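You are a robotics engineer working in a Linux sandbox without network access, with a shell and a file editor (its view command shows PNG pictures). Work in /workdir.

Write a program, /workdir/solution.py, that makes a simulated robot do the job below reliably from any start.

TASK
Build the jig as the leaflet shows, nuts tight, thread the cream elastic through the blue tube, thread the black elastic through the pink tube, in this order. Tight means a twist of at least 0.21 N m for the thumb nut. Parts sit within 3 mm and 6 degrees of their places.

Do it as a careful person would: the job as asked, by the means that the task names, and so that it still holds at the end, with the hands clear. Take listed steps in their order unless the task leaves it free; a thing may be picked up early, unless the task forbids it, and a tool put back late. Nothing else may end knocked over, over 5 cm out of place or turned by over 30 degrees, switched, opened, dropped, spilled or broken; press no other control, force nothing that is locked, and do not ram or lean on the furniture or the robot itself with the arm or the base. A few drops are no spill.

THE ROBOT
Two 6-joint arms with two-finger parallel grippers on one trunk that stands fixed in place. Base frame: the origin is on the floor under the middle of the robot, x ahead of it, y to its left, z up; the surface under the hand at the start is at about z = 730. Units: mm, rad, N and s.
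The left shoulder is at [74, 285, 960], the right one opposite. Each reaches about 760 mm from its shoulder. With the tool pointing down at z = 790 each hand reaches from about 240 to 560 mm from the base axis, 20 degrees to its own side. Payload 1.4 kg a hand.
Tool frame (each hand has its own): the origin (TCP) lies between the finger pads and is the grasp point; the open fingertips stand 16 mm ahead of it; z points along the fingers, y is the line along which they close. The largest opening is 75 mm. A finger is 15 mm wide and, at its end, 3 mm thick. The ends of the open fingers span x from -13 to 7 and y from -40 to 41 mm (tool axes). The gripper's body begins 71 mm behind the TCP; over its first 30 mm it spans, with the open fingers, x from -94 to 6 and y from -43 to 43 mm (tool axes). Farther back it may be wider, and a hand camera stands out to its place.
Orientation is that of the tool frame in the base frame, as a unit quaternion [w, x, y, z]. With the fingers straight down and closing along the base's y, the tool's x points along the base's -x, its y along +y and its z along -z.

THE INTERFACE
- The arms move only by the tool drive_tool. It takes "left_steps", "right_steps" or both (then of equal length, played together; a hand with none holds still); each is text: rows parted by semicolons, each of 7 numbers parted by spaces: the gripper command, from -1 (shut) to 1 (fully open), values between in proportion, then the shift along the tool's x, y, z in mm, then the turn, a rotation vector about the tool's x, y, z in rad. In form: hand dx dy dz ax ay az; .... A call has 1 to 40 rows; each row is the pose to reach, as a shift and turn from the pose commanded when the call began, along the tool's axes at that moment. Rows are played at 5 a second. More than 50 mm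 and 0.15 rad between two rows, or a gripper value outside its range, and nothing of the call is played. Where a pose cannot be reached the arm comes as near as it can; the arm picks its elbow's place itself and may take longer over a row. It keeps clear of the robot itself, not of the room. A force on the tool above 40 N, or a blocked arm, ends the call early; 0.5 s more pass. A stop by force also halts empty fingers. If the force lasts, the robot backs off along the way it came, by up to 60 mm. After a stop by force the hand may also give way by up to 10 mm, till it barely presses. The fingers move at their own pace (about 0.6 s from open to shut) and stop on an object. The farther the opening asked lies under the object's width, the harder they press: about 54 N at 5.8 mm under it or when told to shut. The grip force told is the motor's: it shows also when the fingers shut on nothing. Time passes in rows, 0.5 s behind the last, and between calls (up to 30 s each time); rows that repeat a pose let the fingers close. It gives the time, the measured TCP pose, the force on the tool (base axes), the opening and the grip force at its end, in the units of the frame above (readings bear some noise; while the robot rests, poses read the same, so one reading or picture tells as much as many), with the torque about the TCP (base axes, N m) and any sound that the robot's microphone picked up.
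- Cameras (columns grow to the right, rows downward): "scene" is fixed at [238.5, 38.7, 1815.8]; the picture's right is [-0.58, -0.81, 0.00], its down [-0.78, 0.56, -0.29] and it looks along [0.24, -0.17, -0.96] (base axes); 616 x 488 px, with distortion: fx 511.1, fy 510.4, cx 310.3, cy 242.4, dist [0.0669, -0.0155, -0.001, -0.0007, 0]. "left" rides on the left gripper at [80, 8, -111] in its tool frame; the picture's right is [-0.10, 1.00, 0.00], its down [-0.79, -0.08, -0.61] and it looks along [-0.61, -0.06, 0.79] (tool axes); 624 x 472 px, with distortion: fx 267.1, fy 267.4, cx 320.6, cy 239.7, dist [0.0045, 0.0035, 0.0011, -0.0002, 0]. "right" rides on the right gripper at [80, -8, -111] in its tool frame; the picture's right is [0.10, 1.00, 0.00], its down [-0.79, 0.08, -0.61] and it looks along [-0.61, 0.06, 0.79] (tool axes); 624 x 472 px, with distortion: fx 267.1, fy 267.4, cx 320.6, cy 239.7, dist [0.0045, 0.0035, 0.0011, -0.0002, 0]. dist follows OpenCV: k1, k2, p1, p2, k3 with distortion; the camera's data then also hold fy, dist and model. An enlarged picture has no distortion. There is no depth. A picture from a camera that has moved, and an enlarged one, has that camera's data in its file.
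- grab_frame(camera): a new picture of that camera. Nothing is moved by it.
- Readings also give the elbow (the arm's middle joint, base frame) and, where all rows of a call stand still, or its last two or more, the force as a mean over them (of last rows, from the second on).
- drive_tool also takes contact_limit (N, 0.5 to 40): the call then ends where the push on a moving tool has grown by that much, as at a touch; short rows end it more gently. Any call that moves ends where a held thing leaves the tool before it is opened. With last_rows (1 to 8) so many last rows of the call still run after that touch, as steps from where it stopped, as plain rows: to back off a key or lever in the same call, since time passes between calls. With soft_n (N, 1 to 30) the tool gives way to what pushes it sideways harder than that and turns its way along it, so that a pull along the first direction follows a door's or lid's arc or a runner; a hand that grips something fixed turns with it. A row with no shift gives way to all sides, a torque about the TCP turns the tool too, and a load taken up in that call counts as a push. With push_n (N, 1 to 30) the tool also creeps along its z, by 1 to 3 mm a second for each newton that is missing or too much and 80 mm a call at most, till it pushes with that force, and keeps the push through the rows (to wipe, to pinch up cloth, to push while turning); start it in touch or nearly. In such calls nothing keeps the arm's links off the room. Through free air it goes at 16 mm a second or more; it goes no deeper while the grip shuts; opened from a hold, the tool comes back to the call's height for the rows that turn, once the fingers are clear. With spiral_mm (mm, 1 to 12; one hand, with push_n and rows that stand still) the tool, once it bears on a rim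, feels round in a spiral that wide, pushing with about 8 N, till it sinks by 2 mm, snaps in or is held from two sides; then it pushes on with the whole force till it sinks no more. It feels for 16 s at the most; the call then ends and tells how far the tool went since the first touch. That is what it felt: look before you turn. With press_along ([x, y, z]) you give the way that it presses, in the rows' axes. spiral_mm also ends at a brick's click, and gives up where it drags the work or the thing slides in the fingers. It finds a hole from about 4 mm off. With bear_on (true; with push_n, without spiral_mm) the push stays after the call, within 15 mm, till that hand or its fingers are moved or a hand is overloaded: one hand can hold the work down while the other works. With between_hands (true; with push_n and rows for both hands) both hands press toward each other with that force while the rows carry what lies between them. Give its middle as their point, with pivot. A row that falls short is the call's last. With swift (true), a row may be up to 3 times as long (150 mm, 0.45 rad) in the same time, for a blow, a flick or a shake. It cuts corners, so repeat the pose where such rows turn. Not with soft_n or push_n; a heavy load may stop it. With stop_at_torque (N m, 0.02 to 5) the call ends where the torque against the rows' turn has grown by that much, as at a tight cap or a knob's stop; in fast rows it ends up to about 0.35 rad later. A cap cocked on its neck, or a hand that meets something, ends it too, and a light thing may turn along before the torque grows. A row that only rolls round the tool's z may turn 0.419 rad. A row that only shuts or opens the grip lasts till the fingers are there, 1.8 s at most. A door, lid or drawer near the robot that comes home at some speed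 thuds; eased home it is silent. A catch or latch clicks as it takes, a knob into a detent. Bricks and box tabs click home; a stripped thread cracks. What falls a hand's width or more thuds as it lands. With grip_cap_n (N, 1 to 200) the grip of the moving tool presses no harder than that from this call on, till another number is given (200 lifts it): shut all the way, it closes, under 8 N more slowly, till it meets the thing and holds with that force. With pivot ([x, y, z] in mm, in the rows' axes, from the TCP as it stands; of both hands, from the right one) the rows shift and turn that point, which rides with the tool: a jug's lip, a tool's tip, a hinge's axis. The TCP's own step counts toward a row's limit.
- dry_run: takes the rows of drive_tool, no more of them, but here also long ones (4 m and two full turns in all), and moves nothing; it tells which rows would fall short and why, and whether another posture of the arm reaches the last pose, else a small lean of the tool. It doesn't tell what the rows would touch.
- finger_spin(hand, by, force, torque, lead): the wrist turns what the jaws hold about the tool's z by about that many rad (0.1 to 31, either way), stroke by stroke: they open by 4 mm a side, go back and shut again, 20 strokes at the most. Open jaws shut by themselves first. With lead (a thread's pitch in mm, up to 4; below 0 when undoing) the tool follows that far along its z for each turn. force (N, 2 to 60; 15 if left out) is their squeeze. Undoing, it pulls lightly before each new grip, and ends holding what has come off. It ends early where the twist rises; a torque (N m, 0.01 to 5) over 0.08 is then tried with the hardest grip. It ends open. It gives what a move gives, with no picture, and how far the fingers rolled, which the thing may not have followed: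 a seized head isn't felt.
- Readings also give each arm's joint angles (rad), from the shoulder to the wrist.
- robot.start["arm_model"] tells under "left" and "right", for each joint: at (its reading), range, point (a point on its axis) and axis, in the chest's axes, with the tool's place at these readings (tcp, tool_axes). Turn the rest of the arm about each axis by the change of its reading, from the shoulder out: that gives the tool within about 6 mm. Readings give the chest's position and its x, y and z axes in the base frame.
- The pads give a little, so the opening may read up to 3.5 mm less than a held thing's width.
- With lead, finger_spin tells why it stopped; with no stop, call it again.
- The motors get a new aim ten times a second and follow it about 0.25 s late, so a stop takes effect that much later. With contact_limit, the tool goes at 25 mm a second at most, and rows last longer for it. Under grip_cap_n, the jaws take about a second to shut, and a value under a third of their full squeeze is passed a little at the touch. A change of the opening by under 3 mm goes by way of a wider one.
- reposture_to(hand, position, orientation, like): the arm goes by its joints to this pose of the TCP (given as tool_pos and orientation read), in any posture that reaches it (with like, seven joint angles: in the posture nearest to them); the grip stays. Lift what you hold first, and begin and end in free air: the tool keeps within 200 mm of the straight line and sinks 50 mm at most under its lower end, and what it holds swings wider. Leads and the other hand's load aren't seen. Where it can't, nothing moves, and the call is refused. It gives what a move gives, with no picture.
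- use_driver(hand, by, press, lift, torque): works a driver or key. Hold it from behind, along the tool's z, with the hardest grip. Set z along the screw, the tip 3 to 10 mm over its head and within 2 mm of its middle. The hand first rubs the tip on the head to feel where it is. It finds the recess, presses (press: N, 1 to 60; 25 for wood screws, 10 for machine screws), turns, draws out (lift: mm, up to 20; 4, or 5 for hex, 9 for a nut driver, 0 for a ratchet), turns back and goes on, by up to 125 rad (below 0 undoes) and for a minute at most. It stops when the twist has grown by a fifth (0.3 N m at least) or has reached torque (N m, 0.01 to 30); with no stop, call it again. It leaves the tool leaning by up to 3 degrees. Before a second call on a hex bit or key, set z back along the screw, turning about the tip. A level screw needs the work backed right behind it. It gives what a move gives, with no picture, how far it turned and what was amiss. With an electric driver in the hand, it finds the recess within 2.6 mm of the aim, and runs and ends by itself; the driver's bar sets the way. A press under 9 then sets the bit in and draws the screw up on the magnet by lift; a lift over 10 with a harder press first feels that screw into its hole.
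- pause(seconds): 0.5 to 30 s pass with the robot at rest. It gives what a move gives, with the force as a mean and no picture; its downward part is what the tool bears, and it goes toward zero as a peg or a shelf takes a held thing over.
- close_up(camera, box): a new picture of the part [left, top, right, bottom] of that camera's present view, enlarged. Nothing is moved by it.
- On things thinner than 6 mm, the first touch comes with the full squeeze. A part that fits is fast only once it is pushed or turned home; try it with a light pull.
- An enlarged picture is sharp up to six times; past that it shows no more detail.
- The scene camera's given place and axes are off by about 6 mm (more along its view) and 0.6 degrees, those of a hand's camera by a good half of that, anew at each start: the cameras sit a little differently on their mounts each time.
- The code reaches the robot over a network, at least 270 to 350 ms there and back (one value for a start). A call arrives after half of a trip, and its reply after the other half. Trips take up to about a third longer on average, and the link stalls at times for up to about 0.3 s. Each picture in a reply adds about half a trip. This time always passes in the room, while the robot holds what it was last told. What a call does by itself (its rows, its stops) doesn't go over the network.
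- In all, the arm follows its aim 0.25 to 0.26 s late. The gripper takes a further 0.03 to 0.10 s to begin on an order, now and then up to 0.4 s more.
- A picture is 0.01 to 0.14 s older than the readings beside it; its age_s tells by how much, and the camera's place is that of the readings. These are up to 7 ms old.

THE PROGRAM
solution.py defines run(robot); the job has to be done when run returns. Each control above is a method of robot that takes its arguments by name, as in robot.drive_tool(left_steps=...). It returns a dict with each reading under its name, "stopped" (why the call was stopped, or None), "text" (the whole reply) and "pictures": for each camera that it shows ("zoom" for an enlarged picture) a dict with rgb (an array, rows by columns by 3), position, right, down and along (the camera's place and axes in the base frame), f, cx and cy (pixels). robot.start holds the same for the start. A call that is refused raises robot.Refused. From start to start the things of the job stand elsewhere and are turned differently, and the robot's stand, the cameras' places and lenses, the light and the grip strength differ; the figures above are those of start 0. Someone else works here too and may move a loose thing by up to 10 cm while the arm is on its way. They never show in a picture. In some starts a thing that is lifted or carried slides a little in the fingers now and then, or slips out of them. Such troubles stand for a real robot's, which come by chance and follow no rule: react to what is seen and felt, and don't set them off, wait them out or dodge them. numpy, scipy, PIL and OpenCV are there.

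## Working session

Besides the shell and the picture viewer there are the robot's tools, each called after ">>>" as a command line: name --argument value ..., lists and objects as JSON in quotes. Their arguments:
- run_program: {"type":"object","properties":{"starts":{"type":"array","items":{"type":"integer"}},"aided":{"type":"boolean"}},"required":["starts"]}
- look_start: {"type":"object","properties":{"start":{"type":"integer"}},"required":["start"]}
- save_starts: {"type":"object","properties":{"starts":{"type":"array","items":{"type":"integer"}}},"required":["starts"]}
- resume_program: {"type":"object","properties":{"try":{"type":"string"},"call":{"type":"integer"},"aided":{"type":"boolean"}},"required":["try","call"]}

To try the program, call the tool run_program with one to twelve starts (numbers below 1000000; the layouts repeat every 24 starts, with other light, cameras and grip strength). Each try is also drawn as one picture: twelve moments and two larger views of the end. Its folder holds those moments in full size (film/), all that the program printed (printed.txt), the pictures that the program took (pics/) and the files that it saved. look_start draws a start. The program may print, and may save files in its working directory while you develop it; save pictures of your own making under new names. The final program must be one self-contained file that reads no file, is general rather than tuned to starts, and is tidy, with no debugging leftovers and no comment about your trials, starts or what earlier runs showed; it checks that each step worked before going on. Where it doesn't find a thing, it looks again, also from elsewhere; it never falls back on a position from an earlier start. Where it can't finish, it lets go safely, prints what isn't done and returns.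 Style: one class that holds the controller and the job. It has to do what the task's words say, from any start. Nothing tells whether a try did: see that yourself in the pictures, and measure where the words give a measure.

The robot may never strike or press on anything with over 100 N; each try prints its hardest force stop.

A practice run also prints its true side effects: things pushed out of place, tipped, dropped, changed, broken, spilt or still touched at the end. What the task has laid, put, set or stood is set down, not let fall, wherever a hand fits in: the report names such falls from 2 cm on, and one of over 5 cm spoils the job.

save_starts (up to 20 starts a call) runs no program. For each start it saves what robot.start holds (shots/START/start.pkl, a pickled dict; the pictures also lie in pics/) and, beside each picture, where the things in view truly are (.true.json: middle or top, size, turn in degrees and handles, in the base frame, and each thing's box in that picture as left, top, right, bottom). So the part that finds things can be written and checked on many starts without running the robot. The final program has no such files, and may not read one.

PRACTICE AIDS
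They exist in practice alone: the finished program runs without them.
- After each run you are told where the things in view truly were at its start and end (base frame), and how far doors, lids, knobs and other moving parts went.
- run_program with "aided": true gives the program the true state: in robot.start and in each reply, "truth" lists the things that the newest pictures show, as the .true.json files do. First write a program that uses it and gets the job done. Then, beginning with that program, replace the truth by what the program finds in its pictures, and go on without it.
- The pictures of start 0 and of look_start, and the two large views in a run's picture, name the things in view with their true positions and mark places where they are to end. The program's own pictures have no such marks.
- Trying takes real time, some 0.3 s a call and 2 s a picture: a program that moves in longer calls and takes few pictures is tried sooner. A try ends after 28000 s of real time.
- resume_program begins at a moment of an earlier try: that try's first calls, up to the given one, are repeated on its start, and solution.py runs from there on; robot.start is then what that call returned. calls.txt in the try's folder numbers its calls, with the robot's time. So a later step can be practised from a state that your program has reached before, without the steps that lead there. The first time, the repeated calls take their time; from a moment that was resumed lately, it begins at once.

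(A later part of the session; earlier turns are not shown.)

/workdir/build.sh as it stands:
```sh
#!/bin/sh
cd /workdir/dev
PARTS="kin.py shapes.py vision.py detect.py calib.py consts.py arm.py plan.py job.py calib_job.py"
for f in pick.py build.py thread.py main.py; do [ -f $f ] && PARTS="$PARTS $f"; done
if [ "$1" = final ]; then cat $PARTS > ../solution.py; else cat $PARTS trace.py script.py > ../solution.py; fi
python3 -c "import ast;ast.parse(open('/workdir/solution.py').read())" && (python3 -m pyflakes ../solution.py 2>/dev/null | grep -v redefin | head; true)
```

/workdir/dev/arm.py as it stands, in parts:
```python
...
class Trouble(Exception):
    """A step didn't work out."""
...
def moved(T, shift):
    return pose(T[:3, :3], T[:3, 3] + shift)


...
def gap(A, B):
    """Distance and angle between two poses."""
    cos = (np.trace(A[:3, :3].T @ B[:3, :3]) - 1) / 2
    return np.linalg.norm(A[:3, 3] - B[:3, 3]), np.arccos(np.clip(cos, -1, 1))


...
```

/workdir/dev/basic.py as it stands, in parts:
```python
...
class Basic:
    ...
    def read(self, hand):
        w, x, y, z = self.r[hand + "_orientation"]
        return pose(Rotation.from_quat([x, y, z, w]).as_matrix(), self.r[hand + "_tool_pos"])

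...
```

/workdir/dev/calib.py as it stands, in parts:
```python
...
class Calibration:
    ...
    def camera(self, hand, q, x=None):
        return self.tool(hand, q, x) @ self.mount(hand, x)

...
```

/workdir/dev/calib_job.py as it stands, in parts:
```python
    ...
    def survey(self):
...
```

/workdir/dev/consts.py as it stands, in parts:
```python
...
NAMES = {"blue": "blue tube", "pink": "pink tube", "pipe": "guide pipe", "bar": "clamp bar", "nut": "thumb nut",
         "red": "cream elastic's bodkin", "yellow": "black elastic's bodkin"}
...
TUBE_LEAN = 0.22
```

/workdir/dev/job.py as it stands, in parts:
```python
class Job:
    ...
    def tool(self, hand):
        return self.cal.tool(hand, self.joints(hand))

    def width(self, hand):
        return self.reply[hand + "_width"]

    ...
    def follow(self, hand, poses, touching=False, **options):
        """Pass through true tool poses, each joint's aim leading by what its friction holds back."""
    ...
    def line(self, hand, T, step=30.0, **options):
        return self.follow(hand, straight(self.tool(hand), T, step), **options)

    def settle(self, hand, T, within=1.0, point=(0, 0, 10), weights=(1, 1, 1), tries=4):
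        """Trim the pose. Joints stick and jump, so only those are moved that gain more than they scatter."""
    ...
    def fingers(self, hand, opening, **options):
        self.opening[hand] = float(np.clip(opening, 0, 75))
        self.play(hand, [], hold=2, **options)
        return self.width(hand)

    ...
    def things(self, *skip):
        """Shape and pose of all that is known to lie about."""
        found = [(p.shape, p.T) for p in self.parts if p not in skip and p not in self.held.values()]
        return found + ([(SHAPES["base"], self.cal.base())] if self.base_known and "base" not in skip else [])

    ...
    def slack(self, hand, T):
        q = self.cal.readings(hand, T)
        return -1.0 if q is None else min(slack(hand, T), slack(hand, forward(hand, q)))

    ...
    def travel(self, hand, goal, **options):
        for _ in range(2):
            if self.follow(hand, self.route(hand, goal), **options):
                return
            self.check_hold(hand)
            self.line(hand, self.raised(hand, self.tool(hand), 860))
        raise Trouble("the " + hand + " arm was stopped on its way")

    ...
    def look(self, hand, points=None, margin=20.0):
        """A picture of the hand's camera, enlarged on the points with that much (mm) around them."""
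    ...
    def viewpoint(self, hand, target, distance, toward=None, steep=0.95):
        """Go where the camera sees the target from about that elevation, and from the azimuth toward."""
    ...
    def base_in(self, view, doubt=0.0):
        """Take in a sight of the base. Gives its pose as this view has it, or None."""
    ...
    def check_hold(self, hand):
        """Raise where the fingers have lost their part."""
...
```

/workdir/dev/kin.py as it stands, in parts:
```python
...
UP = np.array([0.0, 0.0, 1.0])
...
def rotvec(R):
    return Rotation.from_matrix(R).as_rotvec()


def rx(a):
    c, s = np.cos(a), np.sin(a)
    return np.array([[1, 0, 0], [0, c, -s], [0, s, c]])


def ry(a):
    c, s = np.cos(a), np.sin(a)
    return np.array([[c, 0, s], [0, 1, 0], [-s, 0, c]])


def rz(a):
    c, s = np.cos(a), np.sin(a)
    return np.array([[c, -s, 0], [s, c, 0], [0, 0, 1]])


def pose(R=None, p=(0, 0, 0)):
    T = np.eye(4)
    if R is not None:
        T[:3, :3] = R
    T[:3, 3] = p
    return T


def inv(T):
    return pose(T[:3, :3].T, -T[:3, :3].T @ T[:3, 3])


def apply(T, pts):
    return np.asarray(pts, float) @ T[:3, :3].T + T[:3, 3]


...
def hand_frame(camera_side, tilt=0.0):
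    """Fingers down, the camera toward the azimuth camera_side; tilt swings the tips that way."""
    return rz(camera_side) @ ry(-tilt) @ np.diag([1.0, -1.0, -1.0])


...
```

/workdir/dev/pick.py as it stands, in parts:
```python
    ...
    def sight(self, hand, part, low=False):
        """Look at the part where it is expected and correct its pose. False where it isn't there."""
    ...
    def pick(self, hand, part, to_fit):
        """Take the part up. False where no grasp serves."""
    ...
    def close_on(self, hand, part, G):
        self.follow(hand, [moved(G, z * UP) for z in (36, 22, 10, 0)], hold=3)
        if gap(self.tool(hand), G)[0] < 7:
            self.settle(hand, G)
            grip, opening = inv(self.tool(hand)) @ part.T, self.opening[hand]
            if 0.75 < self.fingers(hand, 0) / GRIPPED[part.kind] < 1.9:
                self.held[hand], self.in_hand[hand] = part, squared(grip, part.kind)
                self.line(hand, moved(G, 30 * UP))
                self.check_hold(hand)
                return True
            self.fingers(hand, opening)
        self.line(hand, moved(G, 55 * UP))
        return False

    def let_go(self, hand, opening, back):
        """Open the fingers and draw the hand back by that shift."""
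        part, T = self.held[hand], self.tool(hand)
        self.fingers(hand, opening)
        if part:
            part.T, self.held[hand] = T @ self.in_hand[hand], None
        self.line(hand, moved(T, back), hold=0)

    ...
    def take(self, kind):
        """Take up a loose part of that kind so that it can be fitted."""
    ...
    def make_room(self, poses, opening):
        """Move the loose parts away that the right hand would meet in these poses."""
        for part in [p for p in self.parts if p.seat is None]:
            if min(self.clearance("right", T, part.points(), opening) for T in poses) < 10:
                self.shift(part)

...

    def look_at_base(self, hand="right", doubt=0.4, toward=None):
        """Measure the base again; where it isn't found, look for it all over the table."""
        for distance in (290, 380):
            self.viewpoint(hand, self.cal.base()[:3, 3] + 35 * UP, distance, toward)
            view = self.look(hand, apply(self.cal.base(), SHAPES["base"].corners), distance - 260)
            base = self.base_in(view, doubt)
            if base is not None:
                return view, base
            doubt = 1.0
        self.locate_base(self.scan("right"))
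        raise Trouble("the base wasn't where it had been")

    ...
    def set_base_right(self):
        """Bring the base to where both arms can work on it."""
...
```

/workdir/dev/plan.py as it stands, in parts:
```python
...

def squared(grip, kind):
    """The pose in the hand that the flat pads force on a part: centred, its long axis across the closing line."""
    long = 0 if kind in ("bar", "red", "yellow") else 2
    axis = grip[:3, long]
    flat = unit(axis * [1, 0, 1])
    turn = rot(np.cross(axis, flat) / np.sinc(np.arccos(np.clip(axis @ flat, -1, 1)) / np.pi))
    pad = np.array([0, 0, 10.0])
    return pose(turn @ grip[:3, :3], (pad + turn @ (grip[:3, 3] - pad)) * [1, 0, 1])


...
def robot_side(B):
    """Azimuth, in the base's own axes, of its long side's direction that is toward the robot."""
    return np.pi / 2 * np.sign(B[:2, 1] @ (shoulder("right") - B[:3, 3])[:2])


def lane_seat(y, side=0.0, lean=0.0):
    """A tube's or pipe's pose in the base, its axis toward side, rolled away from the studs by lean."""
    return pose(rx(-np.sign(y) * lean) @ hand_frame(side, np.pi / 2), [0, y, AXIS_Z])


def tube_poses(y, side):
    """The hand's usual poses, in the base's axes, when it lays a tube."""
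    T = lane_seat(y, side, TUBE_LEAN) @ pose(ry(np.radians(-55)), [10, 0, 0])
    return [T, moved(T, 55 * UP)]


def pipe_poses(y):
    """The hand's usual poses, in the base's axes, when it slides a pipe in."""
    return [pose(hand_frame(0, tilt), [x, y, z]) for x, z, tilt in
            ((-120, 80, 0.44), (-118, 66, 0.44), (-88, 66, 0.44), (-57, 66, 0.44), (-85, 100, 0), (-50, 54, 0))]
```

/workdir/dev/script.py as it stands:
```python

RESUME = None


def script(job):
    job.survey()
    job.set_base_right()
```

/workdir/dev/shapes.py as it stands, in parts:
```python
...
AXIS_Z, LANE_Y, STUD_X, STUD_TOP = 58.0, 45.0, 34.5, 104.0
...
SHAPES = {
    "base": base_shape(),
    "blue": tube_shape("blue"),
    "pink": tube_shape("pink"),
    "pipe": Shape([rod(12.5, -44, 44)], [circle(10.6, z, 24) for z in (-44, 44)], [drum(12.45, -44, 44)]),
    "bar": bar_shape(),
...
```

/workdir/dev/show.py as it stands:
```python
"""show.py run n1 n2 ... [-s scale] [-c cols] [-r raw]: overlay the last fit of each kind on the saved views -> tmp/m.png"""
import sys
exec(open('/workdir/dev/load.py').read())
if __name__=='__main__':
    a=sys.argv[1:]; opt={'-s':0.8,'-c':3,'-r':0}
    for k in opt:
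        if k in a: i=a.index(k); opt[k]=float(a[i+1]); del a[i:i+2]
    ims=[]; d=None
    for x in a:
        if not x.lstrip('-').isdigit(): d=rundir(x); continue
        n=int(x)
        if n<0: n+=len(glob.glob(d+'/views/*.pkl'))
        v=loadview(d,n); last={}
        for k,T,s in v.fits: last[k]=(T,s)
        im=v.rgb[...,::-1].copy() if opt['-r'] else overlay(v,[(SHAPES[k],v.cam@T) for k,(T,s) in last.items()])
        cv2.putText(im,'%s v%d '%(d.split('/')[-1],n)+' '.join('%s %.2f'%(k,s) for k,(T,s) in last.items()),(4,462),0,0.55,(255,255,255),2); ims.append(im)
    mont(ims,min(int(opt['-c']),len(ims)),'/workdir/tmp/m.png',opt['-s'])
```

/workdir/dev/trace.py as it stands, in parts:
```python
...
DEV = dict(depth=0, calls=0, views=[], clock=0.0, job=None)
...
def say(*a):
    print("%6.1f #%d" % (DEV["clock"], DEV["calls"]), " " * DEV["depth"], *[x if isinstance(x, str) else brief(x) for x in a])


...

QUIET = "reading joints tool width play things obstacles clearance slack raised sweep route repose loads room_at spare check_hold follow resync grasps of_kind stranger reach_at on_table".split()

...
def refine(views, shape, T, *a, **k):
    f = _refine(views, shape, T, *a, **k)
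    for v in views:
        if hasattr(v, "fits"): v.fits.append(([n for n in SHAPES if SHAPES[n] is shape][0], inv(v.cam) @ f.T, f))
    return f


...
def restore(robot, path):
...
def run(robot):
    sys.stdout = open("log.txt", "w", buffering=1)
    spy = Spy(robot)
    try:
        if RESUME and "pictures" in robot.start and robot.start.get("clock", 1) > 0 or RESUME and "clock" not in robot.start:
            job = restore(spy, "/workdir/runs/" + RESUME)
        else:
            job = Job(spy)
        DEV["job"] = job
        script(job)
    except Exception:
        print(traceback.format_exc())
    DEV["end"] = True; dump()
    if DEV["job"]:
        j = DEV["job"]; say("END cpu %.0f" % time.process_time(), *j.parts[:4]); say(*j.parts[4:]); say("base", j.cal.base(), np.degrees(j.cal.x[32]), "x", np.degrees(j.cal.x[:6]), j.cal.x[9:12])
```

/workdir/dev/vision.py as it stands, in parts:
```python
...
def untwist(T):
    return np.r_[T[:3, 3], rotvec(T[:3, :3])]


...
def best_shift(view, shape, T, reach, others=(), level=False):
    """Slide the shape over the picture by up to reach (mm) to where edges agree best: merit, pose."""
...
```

```bash
cd /workdir; ./build.sh; wc solution.py
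```

```text
 1808 11516 87837 solution.py
```

>>> run_program --starts '[0,2,9]'

```text
start 0: the program ran to its end; ended at 93 s after 34 calls; force stops 0; side effects: none; picture: runs/012_start0/film.png
truly, at the start (base frame, mm): jig base middle [534.0, -174.0, 782.0], turned -151.0 degrees; bunched blue tube middle [587.0, -451.0, 754.0], turned -43.0 degrees; guide pipe middle [247.0, -346.0, 774.0], turned -130.0 degrees; clamp bar middle [340.0, -414.0, 736.0], turned -99.0 degrees; bunched pink tube middle [327.0, -129.0, 754.0], turned -94.0 degrees; guide pipe middle [534.0, -318.0, 774.0], turned -155.0 degrees; clamp bar middle [311.0, -485.0, 736.0], turned 121.0 degrees; thumb nut middle [442.0, -593.0, 738.0], turned -88.0 degrees; thumb nut middle [408.0, -327.0, 738.0], turned 112.0 degrees; cream elastic middle [367.0, 186.0, 732.0]; blue tube top [587.0, -451.0, 754.0], turned -43.0 degrees; black elastic middle [459.0, 275.0, 731.0]; pink tube top [327.0, -129.0, 754.0], turned -94.0 degrees; bodkin middle [303.0, 64.0, 732.0], turned -108.0 degrees; bodkin middle [461.0, 136.0, 732.0], turned -80.0 degrees
truly, at the end (base frame, mm): jig base middle [463.0, -136.0, 782.0], turned -86.0 degrees; bunched blue tube middle [587.0, -451.0, 754.0], turned -43.0 degrees; guide pipe middle [247.0, -346.0, 774.0], turned -130.0 degrees; clamp bar middle [340.0, -414.0, 736.0], turned -99.0 degrees; bunched pink tube middle [327.0, -129.0, 754.0], turned -94.0 degrees; guide pipe middle [534.0, -318.0, 774.0], turned -155.0 degrees; clamp bar middle [311.0, -485.0, 736.0], turned 121.0 degrees; thumb nut middle [442.0, -593.0, 738.0], turned -88.0 degrees; thumb nut middle [408.0, -327.0, 738.0], turned 112.0 degrees; cream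 elastic middle [367.0, 186.0, 732.0]; blue tube top [587.0, -451.0, 754.0], turned -43.0 degrees; black elastic middle [459.0, 275.0, 731.0]; pink tube top [327.0, -129.0, 754.0], turned -94.0 degrees; bodkin middle [303.0, 64.0, 732.0], turned -108.0 degrees; bodkin middle [461.0, 136.0, 732.0], turned -80.0 degrees; leaflet middle [761.0, 22.0, 863.0], turned -94.0 degrees

start 2: the program ran to its end; ended at 141 s after 48 calls; force stops 0; side effects: none; picture: runs/012_start2/film.png
truly, at the start (base frame, mm): jig base middle [571.0, -138.0, 782.0], turned 11.0 degrees; bunched blue tube middle [548.0, -446.0, 754.0], turned -93.0 degrees; guide pipe middle [348.0, -274.0, 774.0], turned 97.0 degrees; clamp bar middle [386.0, -441.0, 736.0], turned -171.0 degrees; bunched pink tube middle [555.0, -328.0, 754.0], turned 9.0 degrees; guide pipe middle [470.0, -403.0, 774.0], turned 106.0 degrees; clamp bar middle [442.0, -289.0, 736.0], turned 127.0 degrees; thumb nut middle [323.0, -65.0, 738.0], turned 99.0 degrees; thumb nut middle [371.0, -594.0, 738.0], turned 152.0 degrees; cream elastic middle [427.0, 233.0, 730.0]; blue tube top [548.0, -446.0, 754.0], turned -93.0 degrees; black elastic middle [484.0, 213.0, 732.0]; pink tube top [555.0, -328.0, 754.0], turned 9.0 degrees; bodkin middle [372.0, 106.0, 732.0], turned -104.0 degrees; bodkin middle [474.0, 75.0, 743.0], turned -85.0 degrees
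truly, at the end (base frame, mm): jig base middle [454.0, -157.0, 782.0], turned 95.0 degrees; bunched blue tube middle [548.0, -446.0, 754.0], turned -93.0 degrees; guide pipe middle [348.0, -274.0, 774.0], turned 97.0 degrees; clamp bar middle [386.0, -441.0, 736.0], turned -171.0 degrees; bunched pink tube middle [555.0, -328.0, 754.0], turned 9.0 degrees; guide pipe middle [470.0, -403.0, 774.0], turned 106.0 degrees; clamp bar middle [426.0, -321.0, 736.0], turned 115.0 degrees; thumb nut middle [323.0, -65.0, 738.0], turned 99.0 degrees; thumb nut middle [371.0, -594.0, 738.0], turned 152.0 degrees; cream elastic middle [427.0, 233.0, 730.0]; blue tube top [548.0, -446.0, 754.0], turned -93.0 degrees; black elastic middle [484.0, 213.0, 732.0]; pink tube top [555.0, -328.0, 754.0], turned 9.0 degrees; bodkin middle [474.0, 75.0, 743.0], turned -85.0 degrees; bodkin middle [372.0, 106.0, 732.0], turned -104.0 degrees; leaflet middle [819.0, -112.0, 863.0], turned -94.0 degrees

start 9: the program ran to its end; ended at 160 s after 55 calls; force stops 0; side effects: none; picture: runs/012_start9/film.png
truly, at the start (base frame, mm): jig base middle [541.0, -177.0, 782.0], turned 92.0 degrees; bunched blue tube middle [586.0, -386.0, 754.0], turned 31.0 degrees; guide pipe middle [621.0, -288.0, 774.0], turned 103.0 degrees; clamp bar middle [389.0, -423.0, 736.0], turned -167.0 degrees; bunched pink tube middle [365.0, -208.0, 754.0], turned -152.0 degrees; guide pipe middle [436.0, -277.0, 774.0], turned -64.0 degrees; clamp bar middle [619.0, -501.0, 736.0], turned 108.0 degrees; thumb nut middle [534.0, -304.0, 738.0], turned -19.0 degrees; thumb nut middle [390.0, -144.0, 738.0], turned 98.0 degrees; cream elastic middle [432.0, 257.0, 732.0];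 blue tube top [586.0, -386.0, 754.0], turned 31.0 degrees; black elastic middle [533.0, 224.0, 732.0]; pink tube top [365.0, -208.0, 754.0], turned -152.0 degrees; bodkin middle [434.0, 119.0, 743.0], turned -80.0 degrees; bodkin middle [565.0, 88.0, 732.0], turned -68.0 degrees
truly, at the end (base frame, mm): jig base middle [431.0, -139.0, 782.0], turned 95.0 degrees; bunched blue tube middle [586.0, -386.0, 754.0], turned 31.0 degrees; guide pipe middle [621.0, -288.0, 774.0], turned 103.0 degrees; clamp bar middle [389.0, -423.0, 736.0], turned -167.0 degrees; bunched pink tube middle [376.0, -588.0, 754.0], turned 136.0 degrees; guide pipe middle [436.0, -277.0, 774.0], turned -64.0 degrees; clamp bar middle [619.0, -501.0, 736.0], turned 108.0 degrees; thumb nut middle [534.0, -304.0, 738.0], turned -19.0 degrees; thumb nut middle [461.0, -364.0, 738.0], turned 28.0 degrees; cream elastic middle [432.0, 257.0, 732.0]; blue tube top [586.0, -386.0, 754.0], turned 31.0 degrees; black elastic middle [533.0, 224.0, 732.0]; bodkin middle [434.0, 119.0, 743.0], turned -80.0 degrees; bodkin middle [565.0, 88.0, 732.0], turned -68.0 degrees; leaflet middle [787.0, -108.0, 863.0], turned -100.0 degrees
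```

```bash
cd /workdir; sed -n '/CHECKPOINT survey/,$p' runs/012_start9/log.txt | cut -c1-220
```

```text
  71.8 #23  CHECKPOINT survey 23
  71.8 #23  set_base_right
  71.8 #23   choose_site
  71.8 #23   choose_site -> ([430.0 -125.0 730.0|z 0.00 0.00 1.00],(pink@364,-208,nut@389,-144))
  71.8 #23   shift pink@364,-208
  71.8 #23    pick right pink@364,-208 False
  71.8 #23     best_grasp right list96 arr
  71.8 #23     best_grasp -> (20.13,[364.0 -207.5 770.0|z 0.00 0.00 -1.00],72)
  82.0 #24     travel right [364.0 -207.5 825.0|z 0.00 0.00 -1.00] off [-0.6  0.6 -3.3] 0.4deg F [0.3 0.4 0.9] w 71.90 -> None cpu 0.5
  82.0 #24     sight right pink@364,-208 False
  82.0 #25      look right v11 zoom 3.0 cpu 0.0
  82.0 #25     sight -> True
  82.0 #25     close_on right pink@366,-208 [366.5 -207.7 769.2|z 0.00 0.00 -1.00]
  88.2 #28      settle right [366.5 -207.7 769.2|z 0.00 0.00 -1.00] off [-0.5 -0.6 -1.2] 0.3deg F [0.9 1.  0. ] w 71.90 -> 1.37
  89.8 #29      fingers right 0 -> 43.90
  91.5 #30      line right [366.5 -207.7 799.2|z 0.00 0.00 -1.00] off [2.4 1.4 4.5] 1.0deg F [ 0.2 -0.2 -1.5] w 43.90 -> True
  91.5 #30     close_on -> True
  91.5 #30    pick -> True
  91.5 #30    put_down right
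  91.5 #30     free_spot right pink@366,-208 [366.5 -207.7 753.2|z 0.00 -0.00 1.00]
  91.5 #30     free_spot -> [375.0 -590.0 753.2|z -0.00 -0.00 1.00]
  97.2 #31     travel right [374.5 -589.5 798.0|z 0.00 -0.00 -1.00] off [-3.7 -4.5  2.9] 1.0deg F [-0.8  0.4  2.2] w 43.90 -> None cpu 0.6
  99.5 #32     let_go right 67.90 [ 0.  0. 60.]
 101.0 #33      fingers right 67.90 -> 68.00
 102.5 #34      line right [376.8 -588.8 829.4|z 0.00 -0.01 -1.00] off [ 6.1 -1.7  1.3] 1.1deg F [-0.8 -0.4 -1.8] w 68.00 -> True
 102.5 #34   choose_site
 102.5 #34   choose_site -> ([430.0 -125.0 730.0|z 0.00 0.00 1.00],(nut@389,-144))
 102.5 #34   shift nut@389,-144
 102.5 #34    pick right nut@389,-144 False
 102.5 #34     best_grasp right list96 arr
 102.5 #34     best_grasp -> (15.39,[389.1 -147.0 749.9|z 0.00 0.34 -0.94],54)
 114.0 #35     travel right [389.1 -147.0 804.9|z 0.00 0.34 -0.94] off [-3.4  1.  -0.1] 0.5deg F [ 0.  -0.2  0.3] w 54.10 -> None cpu 0.8
 114.0 #35     sight right nut@389,-144 False
 114.0 #36      look right v12 zoom 3.6 cpu 0.0
 114.0 #36     sight -> True
 114.0 #36     close_on right nut@392,-143 [392.3 -146.0 749.9|z -0.00 0.34 -0.94]
 118.8 #38      settle right [392.3 -146.0 749.9|z -0.00 0.34 -0.94] off [-0.3 -0.  -0.8] 0.3deg F [-0.4 -0.3  0.8] w 54.10 -> 0.88
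 120.4 #39      fingers right 0 -> 28.70
 122.1 #40      line right [392.3 -146.0 779.9|z -0.00 0.34 -0.94] off [1.3 2.5 3.1] 0.4deg F [-0.1  0.4 -1.1] w 28.70 -> True
 122.1 #40     close_on -> True
 122.1 #40    pick -> True
 122.1 #40    put_down right
 122.1 #40     free_spot right nut@392,-143 [392.3 -142.6 737.9|z 0.00 0.00 1.00]
 122.1 #40     free_spot -> [465.0 -365.0 737.9|z 0.00 -0.00 1.00]
 128.1 #41     travel right [461.8 -366.2 779.1|z 0.32 0.11 -0.94] off [-5.  -1.7 -3.4] 0.9deg F [ 0.5  0.2 -0.2] w 28.70 -> None cpu 1.0
 130.4 #42     let_go right 52.70 [ 0.  0. 60.]
 132.4 #43      fingers right 52.70 -> 52.60
 134.0 #44      line right [460.6 -365.0 808.8|z 0.32 0.11 -0.94] off [11.2  0.1  6.1] 2.4deg F [ 1.  -0.1 -0.5] w 52.60 -> True
 134.0 #44   choose_site
 134.0 #44   choose_site -> ([430.0 -125.0 730.0|z 0.00 0.00 1.00],())
 134.0 #44   drag [430.0 -125.0 730.0|z 0.00 0.00 1.00]
 141.9 #45    travel right [539.9 -211.5 859.0|z 0.42 0.01 -0.91] off [-4.1  6.4  0.2] 1.1deg F [0.5 0.  1.2] w 37.50 -> None cpu 0.4
 141.9 #46    look right v13 zoom 1.8 cpu 0.0
 141.9 #46    base_in v13 0.30 -> [-1.4  0.7 -0.4  0.2  0.1 -0.2] fit(0.86 n342 c0.81 [542.4 -178.6 729.6|z 0.00 0.00 1.00]) cpu 0.6
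 146.9 #48    fingers right 0 -> 16.70
 154.5 #51    line right [429.6 -167.3 798.0|z 0.42 0.00 -0.91] off [ 0.3 -1.2 -0.4] 0.2deg F [ 1.6  0.6 -7.6] w 16.70 -> True
 154.5 #51    let_go right 38.00 [ 0.  0. 70.]
 156.0 #52     fingers right 38.00 -> 37.90
 157.5 #53     line right [429.9 -168.5 867.6|z 0.42 -0.00 -0.91] off [6.4 0.9 1.2] 1.3deg F [ 0.1  0.1 -1.2] w 37.90 -> True
 157.5 #53   look_at_base
 157.5 #53    viewpoint right [ 432.1 -135.7  765. ] 290 None
 159.5 #54     travel right [378.3 -139.2 930.7|z 0.42 0.05 -0.91] off [-2.7 -1.2  1.3] 0.6deg F [1.5 0.9 0.1] w 37.90 -> None cpu 0.1
 159.5 #55    look right v14 zoom 2.3 cpu 0.0
 159.5 #55    base_in v14 1.00 -> [ 0.4 -0.4 -0.2 -0.1 -0.1 -0. ] fit(0.78 n390 c0.93 [433.6 -136.7 729.7|z -0.00 -0.00 1.00]) cpu 1.4
 159.5 #55   look_at_base -> (v14,[433.6 -136.6 729.8|z -0.00 -0.00 1.00])
 159.5 #55  CHECKPOINT set_base_right 55
 159.5 #55  END cpu 49 blue@586,-385 pink@377,-589 pipe@437,-278 pipe@623,-291
 159.5 #55  bar@389,-423 bar@618,-505 nut@464,-364 nut@535,-306
 159.5 #55  base [433.2 -137.0 730.0|z 0.00 0.00 1.00] 95.15 x [ 0.3 -0.  -0.3 -0.   1.2  2.4] [-1.6 -2.8 -4.5]
```

View /workdir/runs/012_start9/film.png

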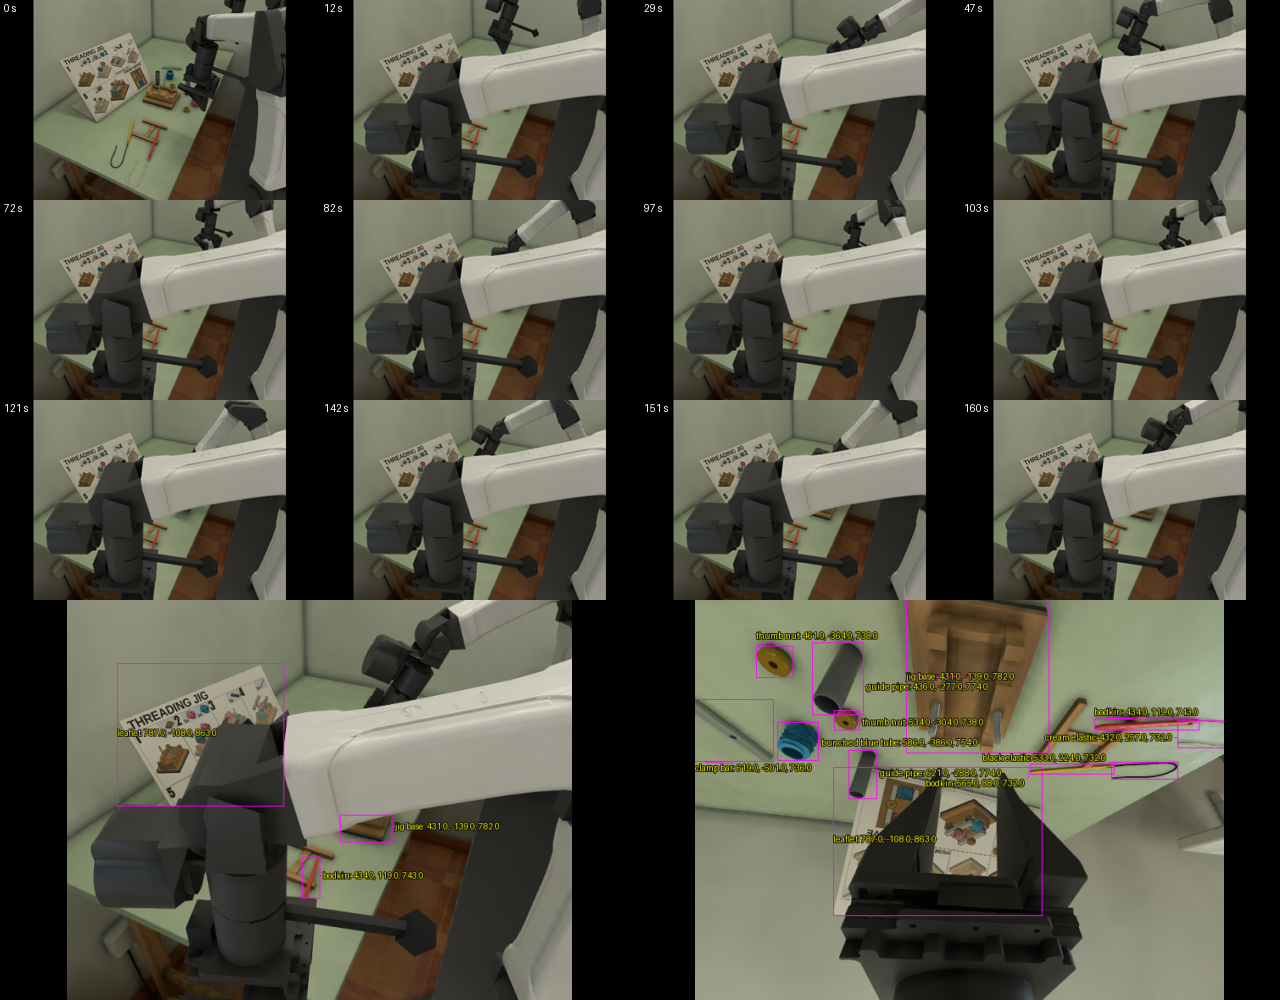

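```bash
cd /workdir
python3 - <<'E'
import re
p='dev/plan.py'; s=open(p).read()
s=s.replace('''def squared(grip, kind):''','''def facing(T, G, kind):
    """The same pose of a symmetric part, told so that its y is the closing line and its length leads to the camera."""
    R = G[:3, :3].T @ T[:3, :3]
    if kind in ("bar", "red", "yellow"):
        turns = [np.eye(3), rx(np.pi), ry(np.pi), rz(np.pi)][:4 if kind == "bar" else 2]
        return T @ pose(max(turns, key=lambda C: np.trace((R @ C)[:2, :2])))
    flip = rx(np.pi) if kind != "nut" and R[0, 2] < 0 else np.eye(3)
    return T @ pose(flip @ rz(np.arctan2(-(R @ flip)[1, 0], (R @ flip)[1, 1])))


def squared(grip, kind):''')
open(p,'w').write(s)
p='dev/pick.py'; s=open(p).read()
s=s.replace('''            self.settle(hand, G)
            grip, opening''','''            self.settle(hand, G)
            part.T = facing(part.T, G, part.kind)
            grip, opening''')
open(p,'w').write(s)
E
cat > dev/build.py <<'E'

    # ------------------------------------------------------------ building the jig

    def see_held(self, view):
        """Measure where the part lies in the fingers, as it may have slid. Raises where it isn't there."""
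        hand, pad = view.hand, pose(None, (0, 0, 10))
        part, grip = self.held[hand], self.in_hand[hand]
        spread = [2.0, 0.5, 2.0, 0.008, 0.05, 0.008 if part.kind in ("bar", "red", "yellow") else 1e-3]
        fit = refine([view], part.shape, view.tool @ grip, spread, 3)
        for turn in (0, -0.15, 0.15, -0.35, 0.35):
            if fit.score > 0.7:
                break
            T = best_shift(view, part.shape, view.tool @ pad @ pose(ry(turn)) @ inv(pad) @ grip, 14)[1]
            other = refine([view], part.shape, view.tool @ squared(inv(view.tool) @ T, part.kind), spread, 4)
            fit = other if other.score > fit.score + 0.08 else fit
        if fit.score < 0.4:
            raise Trouble("the " + NAMES[part.kind] + " isn't seen in the fingers")
        self.in_hand[hand] = inv(view.tool) @ fit.T

    def gauge(self, hand, seat):
        """See the held part and the base in one picture. Gives the base's pose as that picture has it."""
        self.check_hold(hand)
        corners = self.held[hand].shape.corners
        view = self.look(hand, np.vstack([apply(T, corners) for T in
                                          (self.tool(hand) @ self.in_hand[hand], self.cal.base() @ seat)]), 45)
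        self.see_held(view)
        base = self.base_in(view, 0.05)
        if base is None:
            self.look_at_base(hand, 1.0)
        return base

    def hover(self, hand, seat, within=1.0, weights=(1, 1, 0.3)):
        """Bring the held part to this pose in the base's axes, by sight. Gives the base's pose."""
        self.travel(hand, moved(self.cal.base() @ seat @ inv(self.in_hand[hand]), 6 * UP), hold=3)
        for _ in range(4):
            base = self.gauge(hand, seat)
            G = (self.cal.base() if base is None else base) @ seat @ inv(self.in_hand[hand])
            far = gap(self.tool(hand), G)[0]
            if far > 15:
                self.travel(hand, moved(G, 6 * UP), hold=3)
            elif base is not None:
                self.line(hand, G, hold=3)
                self.settle(hand, G, within, self.in_hand[hand][:3, 3], weights)
                return base
        raise Trouble("the " + NAMES[self.held[hand].kind] + " couldn't be brought over its place")

    def held_at(self, hand, base):
        """The held part's pose in the base's axes."""
        return inv(base) @ self.tool(hand) @ self.in_hand[hand]

    def seen_at(self, view, base, part, seat):
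        """The pose, in the base's axes, of a part that should be at seat, or None."""
        spread = [3, 3, 3, 0.05, 0.05, 0.1 if part.kind == "bar" else 1e-3]
        others = self.things(part, "base") + [(SHAPES["base"], base)]
        fits = [refine([view], part.shape, T, spread, 3, others)
                for T in (base @ seat, best_shift(view, part.shape, base @ seat, 12, others, True)[1])]
        fit = fits[fits[1].score > fits[0].score + 0.08]
        return inv(base) @ fit.T if fit.score > 0.45 else None

    def inspect(self, part, seat, toward=None):
        """Look at a part in the jig. Gives its pose in the base's axes, or None."""
        view, base = self.look_at_base("right", 0.05, toward, 230)
        return self.seen_at(view, base, part, seat)

    def accept(self, part, seat):
        part.seat, part.T = seat, self.cal.base() @ seat

    def lay_tube(self, kind, y):
        hand, base = "right", self.cal.base()
        side = max((0.0, np.pi), key=lambda a: min(self.slack(hand, base @ T) for T in tube_poses(y, a)))
        self.make_room([base @ T for T in tube_poses(y, side)], 55)
        part, seat = self.take(kind), lane_seat(y, side, TUBE_LEAN)
        base = self.hover(hand, moved(seat, 27 * UP), weights=(0.7, 1, 0.3))
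        G = base @ seat @ inv(self.in_hand[hand])
        self.follow(hand, [moved(G, z * UP) for z in (18, 10, 4, 0)], touching=True, hold=3)
        say("at", untwist(inv(seat) @ self.held_at(hand, base)) * [1, 1, 1, 57, 57, 57], np.array(self.reply["right_contact_force"]))
        self.let_go(hand, self.width(hand) + 7, 60 * UP)
        self.accept(part, seat)
        T = self.inspect(part, seat)
        say("seen", None if T is None else untwist(inv(seat) @ T) * [1, 1, 1, 57, 57, 57])
E
python3 - <<'E'
p='/workdir/dev/pick.py'; s=open(p).read()
s=s.replace('''    def look_at_base(self, hand="right", doubt=0.4, toward=None):
        """Measure the base again; where it isn't found, look for it all over the table."""
        for distance in (290, 380):
            self.viewpoint(hand, self.cal.base()[:3, 3] + 35 * UP, distance, toward)
            view = self.look(hand, apply(self.cal.base(), SHAPES["base"].corners), distance - 260)''','''    def look_at_base(self, hand="right", doubt=0.4, toward=None, near=290):
        """Measure the base again; where it isn't found, look for it all over the table."""
        for distance, margin in ((near, 5 + 25 * doubt), (380, 120)):
            self.viewpoint(hand, self.cal.base()[:3, 3] + 35 * UP, distance, toward)
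            view = self.look(hand, apply(self.cal.base(), SHAPES["base"].corners), margin)''')
open(p,'w').write(s)
p='/workdir/dev/trace.py'; s=open(p).read()
s=s.replace('''        if RESUME and "pictures" in robot.start and robot.start.get("clock", 1) > 0 or RESUME and "clock" not in robot.start:
            job = restore(spy, "/workdir/runs/" + RESUME)
        else:
            job = Job(spy)
        DEV["job"] = job
        script(job)''','''        resumed = robot.start.get("clock", 1) > 0
        job = restore(spy, "/workdir/runs/" + RESUME) if resumed else Job(spy)
        DEV["job"] = job
        script(job, resumed)''')
s=s.replace('of_kind stranger','of_kind stranger held_at accept best_grasp')
open(p,'w').write(s)
E
cat > dev/script.py <<'E'

RESUME = "012_start9/state_55.pkl"


def script(job, resumed):
    if not resumed:
        job.survey()
        job.set_base_right()
    job.lay_tube("blue", -LANE_Y)
    job.lay_tube("pink", LANE_Y)
E
./build.sh; ls runs/012_start9; tail -3 runs/012_start9/calls.txt | cut -c1-200
```

```text
calls.txt
film
film.png
log.txt
pics
printed.txt
solution.py
state_23.pkl
state_55.pkl
views
53 157.5 s drive_tool
54 159.5 s drive_tool
55 159.9 s close_up
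```

>>> resume_program --try "012_start9" --call 55

```text
start 9: the program ran to its end; ended at 200 s after 18 calls; force stops 0; side effects: none; picture: runs/013_start9/film.png
truly, at the start (base frame, mm): jig base middle [541.0, -177.0, 782.0], turned 92.0 degrees; bunched blue tube middle [586.0, -386.0, 754.0], turned 31.0 degrees; guide pipe middle [621.0, -288.0, 774.0], turned 103.0 degrees; clamp bar middle [389.0, -423.0, 736.0], turned -167.0 degrees; bunched pink tube middle [365.0, -208.0, 754.0], turned -152.0 degrees; guide pipe middle [436.0, -277.0, 774.0], turned -64.0 degrees; clamp bar middle [619.0, -501.0, 736.0], turned 108.0 degrees; thumb nut middle [534.0, -304.0, 738.0], turned -19.0 degrees; thumb nut middle [390.0, -144.0, 738.0], turned 98.0 degrees; cream elastic middle [432.0, 257.0, 732.0]; blue tube top [586.0, -386.0, 754.0], turned 31.0 degrees; black elastic middle [533.0, 224.0, 732.0]; pink tube top [365.0, -208.0, 754.0], turned -152.0 degrees; bodkin middle [434.0, 119.0, 743.0], turned -80.0 degrees; bodkin middle [565.0, 88.0, 732.0], turned -68.0 degrees
truly, at the end (base frame, mm): jig base middle [433.0, -139.0, 782.0], turned 95.0 degrees; bunched blue tube middle [477.0, -135.0, 788.0], turned -175.0 degrees; guide pipe middle [621.0, -288.0, 774.0], turned 103.0 degrees; clamp bar middle [389.0, -423.0, 736.0], turned -167.0 degrees; bunched pink tube middle [377.0, -588.0, 754.0], turned 136.0 degrees; guide pipe middle [436.0, -277.0, 774.0], turned -64.0 degrees; clamp bar middle [619.0, -501.0, 736.0], turned 108.0 degrees; thumb nut middle [534.0, -304.0, 738.0], turned -19.0 degrees; thumb nut middle [461.0, -364.0, 738.0], turned 28.0 degrees; cream elastic middle [432.0, 257.0, 732.0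]; blue tube top [477.0, -135.0, 788.0], turned -175.0 degrees; black elastic middle [533.0, 224.0, 732.0]; bodkin middle [434.0, 119.0, 743.0], turned -80.0 degrees; bodkin middle [565.0, 88.0, 732.0], turned -68.0 degrees; leaflet middle [787.0, -108.0, 863.0], turned -100.0 degrees
```

```bash
cd /workdir; cut -c1-220 runs/013_start9/log.txt; python3 dev/show.py s9 0 1 2 3 -c 2
```

```text
   0.0 #0  lay_tube blue -45.00
   0.0 #0   make_room ([480.2 -132.8 797.8|z -0.23 0.56 -0.80],[480.2 -132.8 852.8|z -0.23 0.56 -0.80]) 55
   0.0 #0   take blue
   0.0 #0    pick right blue@586,-385 True
   0.0 #0     viewpoint right [ 586.3 -385.3  753.9] 210 -2.62 0.85
 161.2 #1      travel right [579.0 -384.1 855.5|z 0.38 0.18 -0.91] off [-3.1 -5.2 -1.2] 1.3deg F [-3.7  1.7 -0.3] w 71.90 -> None cpu 0.2
 161.2 #1     sight right blue@586,-385
 161.2 #2      look right v0 zoom 2.8 cpu 0.1
 161.2 #2     sight -> True
 165.8 #3     travel right [583.7 -393.5 793.2|z 0.41 0.71 -0.57] off [-2.7  0.7 -0.9] 0.5deg F [0.8 0.3 1.4] w 71.90 -> None cpu 0.3
 165.8 #3     sight right blue@589,-385 True
 165.8 #4      look right v1 zoom 2.2 cpu 0.0
 165.8 #4     sight -> True
 165.8 #4     close_on right blue@589,-388 [584.0 -396.2 753.3|z 0.41 0.71 -0.57]
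 173.6 #8      settle right [584.0 -396.2 753.3|z 0.41 0.71 -0.57] off [ 0.4 -0.5 -1. ] 0.1deg F [0.2 0.  0.8] w 71.90 -> 1.22
 175.7 #9      fingers right 0 -> 44.60
 177.4 #10      line right [584.0 -396.2 783.3|z 0.41 0.71 -0.57] off [-0.1  1.8 -3.7] 0.8deg F [ 0.7 -0.5 -1.1] w 44.60 -> True
 177.4 #10     close_on -> True
 177.4 #10    pick -> True
 177.4 #10   take -> blue@589,-388
 177.4 #10   hover right [0.0 -45.0 85.0|z 1.00 0.00 -0.00]
 186.2 #11    travel right [480.1 -131.7 831.0|z -0.23 0.55 -0.80] off [-2.6  0.9 -3.4] 0.7deg F [ 3.1 -1.1  0.3] w 44.60 -> None cpu 1.3
 186.2 #11    gauge right [0.0 -45.0 85.0|z 1.00 0.00 -0.00]
 186.2 #12     look right v2 zoom 1.7 cpu 0.0
 186.2 #12     see_held v2
 186.2 #12     base_in v2 0.05 -> [ 0.2  0.   1.   0.2 -0.1 -0.1] fit(0.90 n203 c0.55 [433.5 -136.7 731.6|z 0.00 -0.00 1.00]) cpu 0.1
 186.2 #12    gauge -> [434.0 -136.7 731.0|z 0.00 -0.00 1.00]
 188.7 #13    line right [481.2 -130.5 826.4|z -0.23 0.55 -0.80] off [-1.  -0.4  1. ] 0.4deg F [-2.1  1.1 -0.4] w 44.60 -> True
 188.7 #13    settle right [481.2 -130.5 826.4|z -0.23 0.55 -0.80] off [-1.  -0.4  1. ] 0.4deg F [-2.1  1.1 -0.4] w 44.60 -> 0.87
 188.7 #13   hover -> [434.0 -136.7 731.0|z 0.00 -0.00 1.00]
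 191.0 #14   at [ 5.6  1.   0.1 -0.3  0.  -1. ] [0.3 0.4 1. ]
 191.0 #14   let_go right 51.60 [ 0.  0. 60.]
 192.6 #15    fingers right 51.60 -> 51.20
 194.1 #16    line right [483.2 -130.3 864.8|z -0.21 0.55 -0.81] off [4.  0.3 3.3] 1.4deg F [-0.3 -0.2 -0.9] w 51.20 -> True
 194.1 #16   inspect blue@479,-133 [0.0 -45.0 58.0|z 1.00 0.00 -0.00]
 194.1 #16    look_at_base right 0.05 None 230
 194.1 #16     viewpoint right [ 434.  -136.8  765. ] 230 None
 199.0 #17      travel right [417.1 -129.7 882.6|z 0.42 -0.08 -0.91] off [-1.3  0.6  1. ] 0.7deg F [1.9 0.3 0. ] w 51.20 -> None cpu 0.2
 199.0 #18     look right v3 zoom 2.4 cpu 0.0
 199.0 #18     base_in v3 0.05 -> [ 0.8 -1.1  0.4 -0.1 -0.1  0. ] fit(0.84 n301 c0.71 [435.4 -135.7 730.4|z -0.00 -0.00 1.00]) cpu 0.2
 199.0 #18    look_at_base -> (v3,[435.2 -135.8 730.4|z -0.00 -0.00 1.00])
 199.0 #18    seen_at v3 [435.2 -135.8 730.4|z -0.00 -0.00 1.00] blue@479,-133 [0.0 -45.0 58.0|z 1.00 0.00 -0.00]
Traceback (most recent call last):
  File "solution.py", line 1885, in run
    script(job, resumed)
    ~~~~~~^^^^^^^^^^^^^^
  File "solution.py", line 1899, in script
    job.lay_tube("blue", -LANE_Y)
    ~~~~~~~~~~~~^^^^^^^^^^^^^^^^^
  File "solution.py", line 1807, in inner
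    r = fn(self, *a, **k)
  File "solution.py", line 1753, in lay_tube
    T = self.inspect(part, seat)
  File "solution.py", line 1807, in inner
    r = fn(self, *a, **k)
  File "solution.py", line 1737, in inspect
    return self.seen_at(view, base, part, seat)
           ~~~~~~~~~~~~^^^^^^^^^^^^^^^^^^^^^^^^
  File "solution.py", line 1807, in inner
    r = fn(self, *a, **k)
  File "solution.py", line 1731, in seen_at
    fit = fits[fits[1].score > fits[0].score + 0.08]
          ~~~~^^^^^^^^^^^^^^^^^^^^^^^^^^^^^^^^^^^^^^
TypeError: list indices must be integers or slices, not numpy.bool

 199.0 #18     END cpu 5 blue@479,-133 pink@377,-589 pipe@437,-278 pipe@623,-291
 199.0 #18     bar@389,-423 bar@618,-505 nut@464,-364 nut@535,-306
 199.0 #18     base [434.2 -136.8 730.0|z 0.00 0.00 1.00] 95.13 x [ 0.3  0.1 -0.3 -0.1  1.3  2.4] [-1.7 -2.9 -4.6]
```

View /workdir/tmp/m.png

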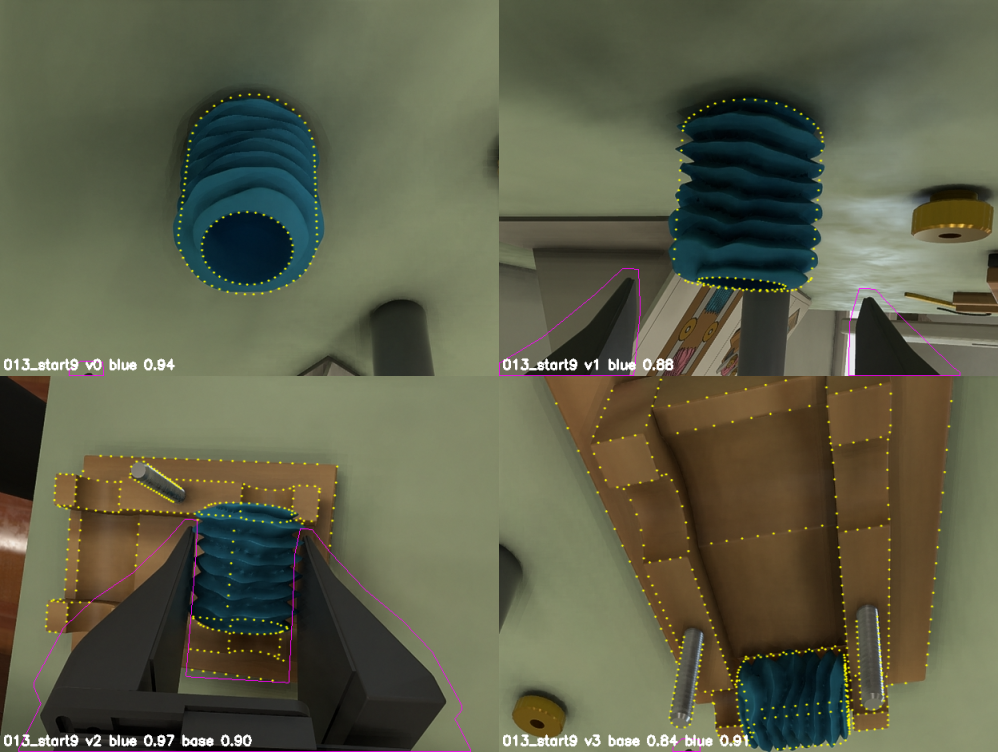

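```bash
cd /workdir; python3 - <<'E'
p='/workdir/dev/build.py'; s=open(p).read()
s=s.replace("fit = fits[fits[1].score > fits[0].score + 0.08]","fit = fits[1] if fits[1].score > fits[0].score + 0.08 else fits[0]")
s=s.replace('''        view, base = self.look_at_base("right", 0.05, toward, 230)
        return self.seen_at(view, base, part, seat)
''','''        target = apply(self.cal.base(), seat[:3, 3] * [0.6, 0.6, 1])
        self.viewpoint("right", target, 220, toward, 1.25)
        view = self.look("right", apply(self.cal.base(), SHAPES["base"].corners), 5)
        base = self.base_in(view, 0.05)
        if base is None:
            view, base = self.look_at_base(doubt=1.0)
        return self.seen_at(view, base, part, seat)
''')
s+='''
    def slide_pipe(self, y):
        hand, seat = "right", lane_seat(y)
        self.make_room([self.cal.base() @ T for T in pipe_poses(y)], 45)
        part = self.take("pipe")

        def at(front, high, pitch=0.0):
            return pose(ry(-pitch), [front, y, AXIS_Z + high]) @ pose(seat[:3, :3], [-44, 0, 0])

        def show(tag):
            T = self.held_at(hand, base)
            say(tag, "front", apply(T, [0, 0, 44]) - [0, y, AXIS_Z], "axis", T[:3, 2] * 57, "F", base[:3, :3].T @ self.reply["right_contact_force"])

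        def go(*stops, **options):
            done = self.follow(hand, [base @ at(*s) @ inv(self.in_hand[hand]) for s in stops], **options)
            show("go %s %s" % (stops[-1], done))
            return done

        base = self.hover(hand, at(-34, 15))
        show("hover")
        go((-34, 7), (-33, 0), touching=True, hold=3)
        self.settle(hand, base @ at(-32, 0) @ inv(self.in_hand[hand]), 1.0, apply(self.in_hand[hand], [0, 0, 44]), tries=2)
        show("settled")
        base = self.gauge(hand, at(-10, 0))
        show("seen")
        go((-24, -0.5), (-14, 0), touching=True, hold=3, contact_limit=10)
        base = self.gauge(hand, at(0, 0))
        show("seen")
        go((0, 3, 0.02), (14, 6, 0.04), (30, 6, 0.04), touching=True, hold=3, contact_limit=10)
        base = self.gauge(hand, at(30, 0))
        show("seen")
        go((30, 0), touching=True, hold=3)
        self.let_go(hand, self.width(hand) + 12, 45 * UP - 8 * base[:3, 0])
        self.accept(part, inv(base) @ part.T)
        self.fingers(hand, 0)
        push = [base @ pose(hand_frame(0), [x, y, z]) for x, z in ((-80, 100), (-78, 54), (-49, 54))]
        self.line(hand, push[0])
        self.line(hand, push[1])
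        base = self.base_in(self.look(hand, apply(base, SHAPES["base"].corners)), 0.05)
        self.line(hand, push[2], step=8, touching=True, hold=3)
        self.follow(hand, [moved(push[2], -10 * base[:3, 0]), push[0]], hold=0)
        self.accept(part, seat)
        T = self.inspect(part, seat)
        say("seen", None if T is None else untwist(inv(seat) @ T) * [1, 1, 1, 57, 57, 57])

    def fit_bar(self, x):
        hand = "right"
        seat = pose(hand_frame(robot_side(self.cal.base())), [x, 0, 76.5])
        part = self.take("bar")
        over = moved(seat, (STUD_TOP + 6 - 76.5) * UP)

        def show(tag):
            T = self.held_at(hand, base)
            say(tag, T[:3, 3] - over[:3, 3], rotvec(T[:3, :3] @ over[:3, :3].T) * 57, "F", base[:3, :3].T @ self.reply["right_contact_force"])

        base = self.hover(hand, moved(over, 5 * UP), 0.6)
        for _ in range(4):
            base = self.gauge(hand, over)
            show("seen")
            G = base @ over @ inv(self.in_hand[hand])
            self.settle(hand, moved(G, 4 * UP), 0.6, self.in_hand[hand][:3, 3], (1, 1, 0.2))
            show("settled")
            self.follow(hand, [moved(G, z * UP) for z in (0, -4, -8)], touching=True, hold=3)
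            show("down")
            if self.held_at(hand, base)[2, 3] < over[2, 3] - 3.5:
                break
            base = self.gauge(hand, over)
            show("stuck")
            self.line(hand, moved(G, 5 * UP))
        G = base @ seat @ inv(self.in_hand[hand])
        self.follow(hand, [moved(G, z * UP) for z in (18, 10, 4, -2)], touching=True, hold=3)
        show("seated")
        self.let_go(hand, self.width(hand) + 8, 50 * UP)
        self.accept(part, seat)
        T = self.inspect(part, seat)
        say("seen", None if T is None else untwist(inv(seat) @ T) * [1, 1, 1, 57, 57, 57])
'''
open(p,'w').write(s)
E
cat > dev/script.py <<'E'

RESUME = "012_start9/state_55.pkl"


def script(job, resumed):
    if not resumed:
        job.survey()
        job.set_base_right()
    job.lay_tube("blue", -LANE_Y)
    job.lay_tube("pink", LANE_Y)
    job.slide_pipe(-LANE_Y)
    job.slide_pipe(LANE_Y)
    job.fit_bar(STUD_X)
    job.fit_bar(-STUD_X)
E
./build.sh
```

```text
(no output)
```

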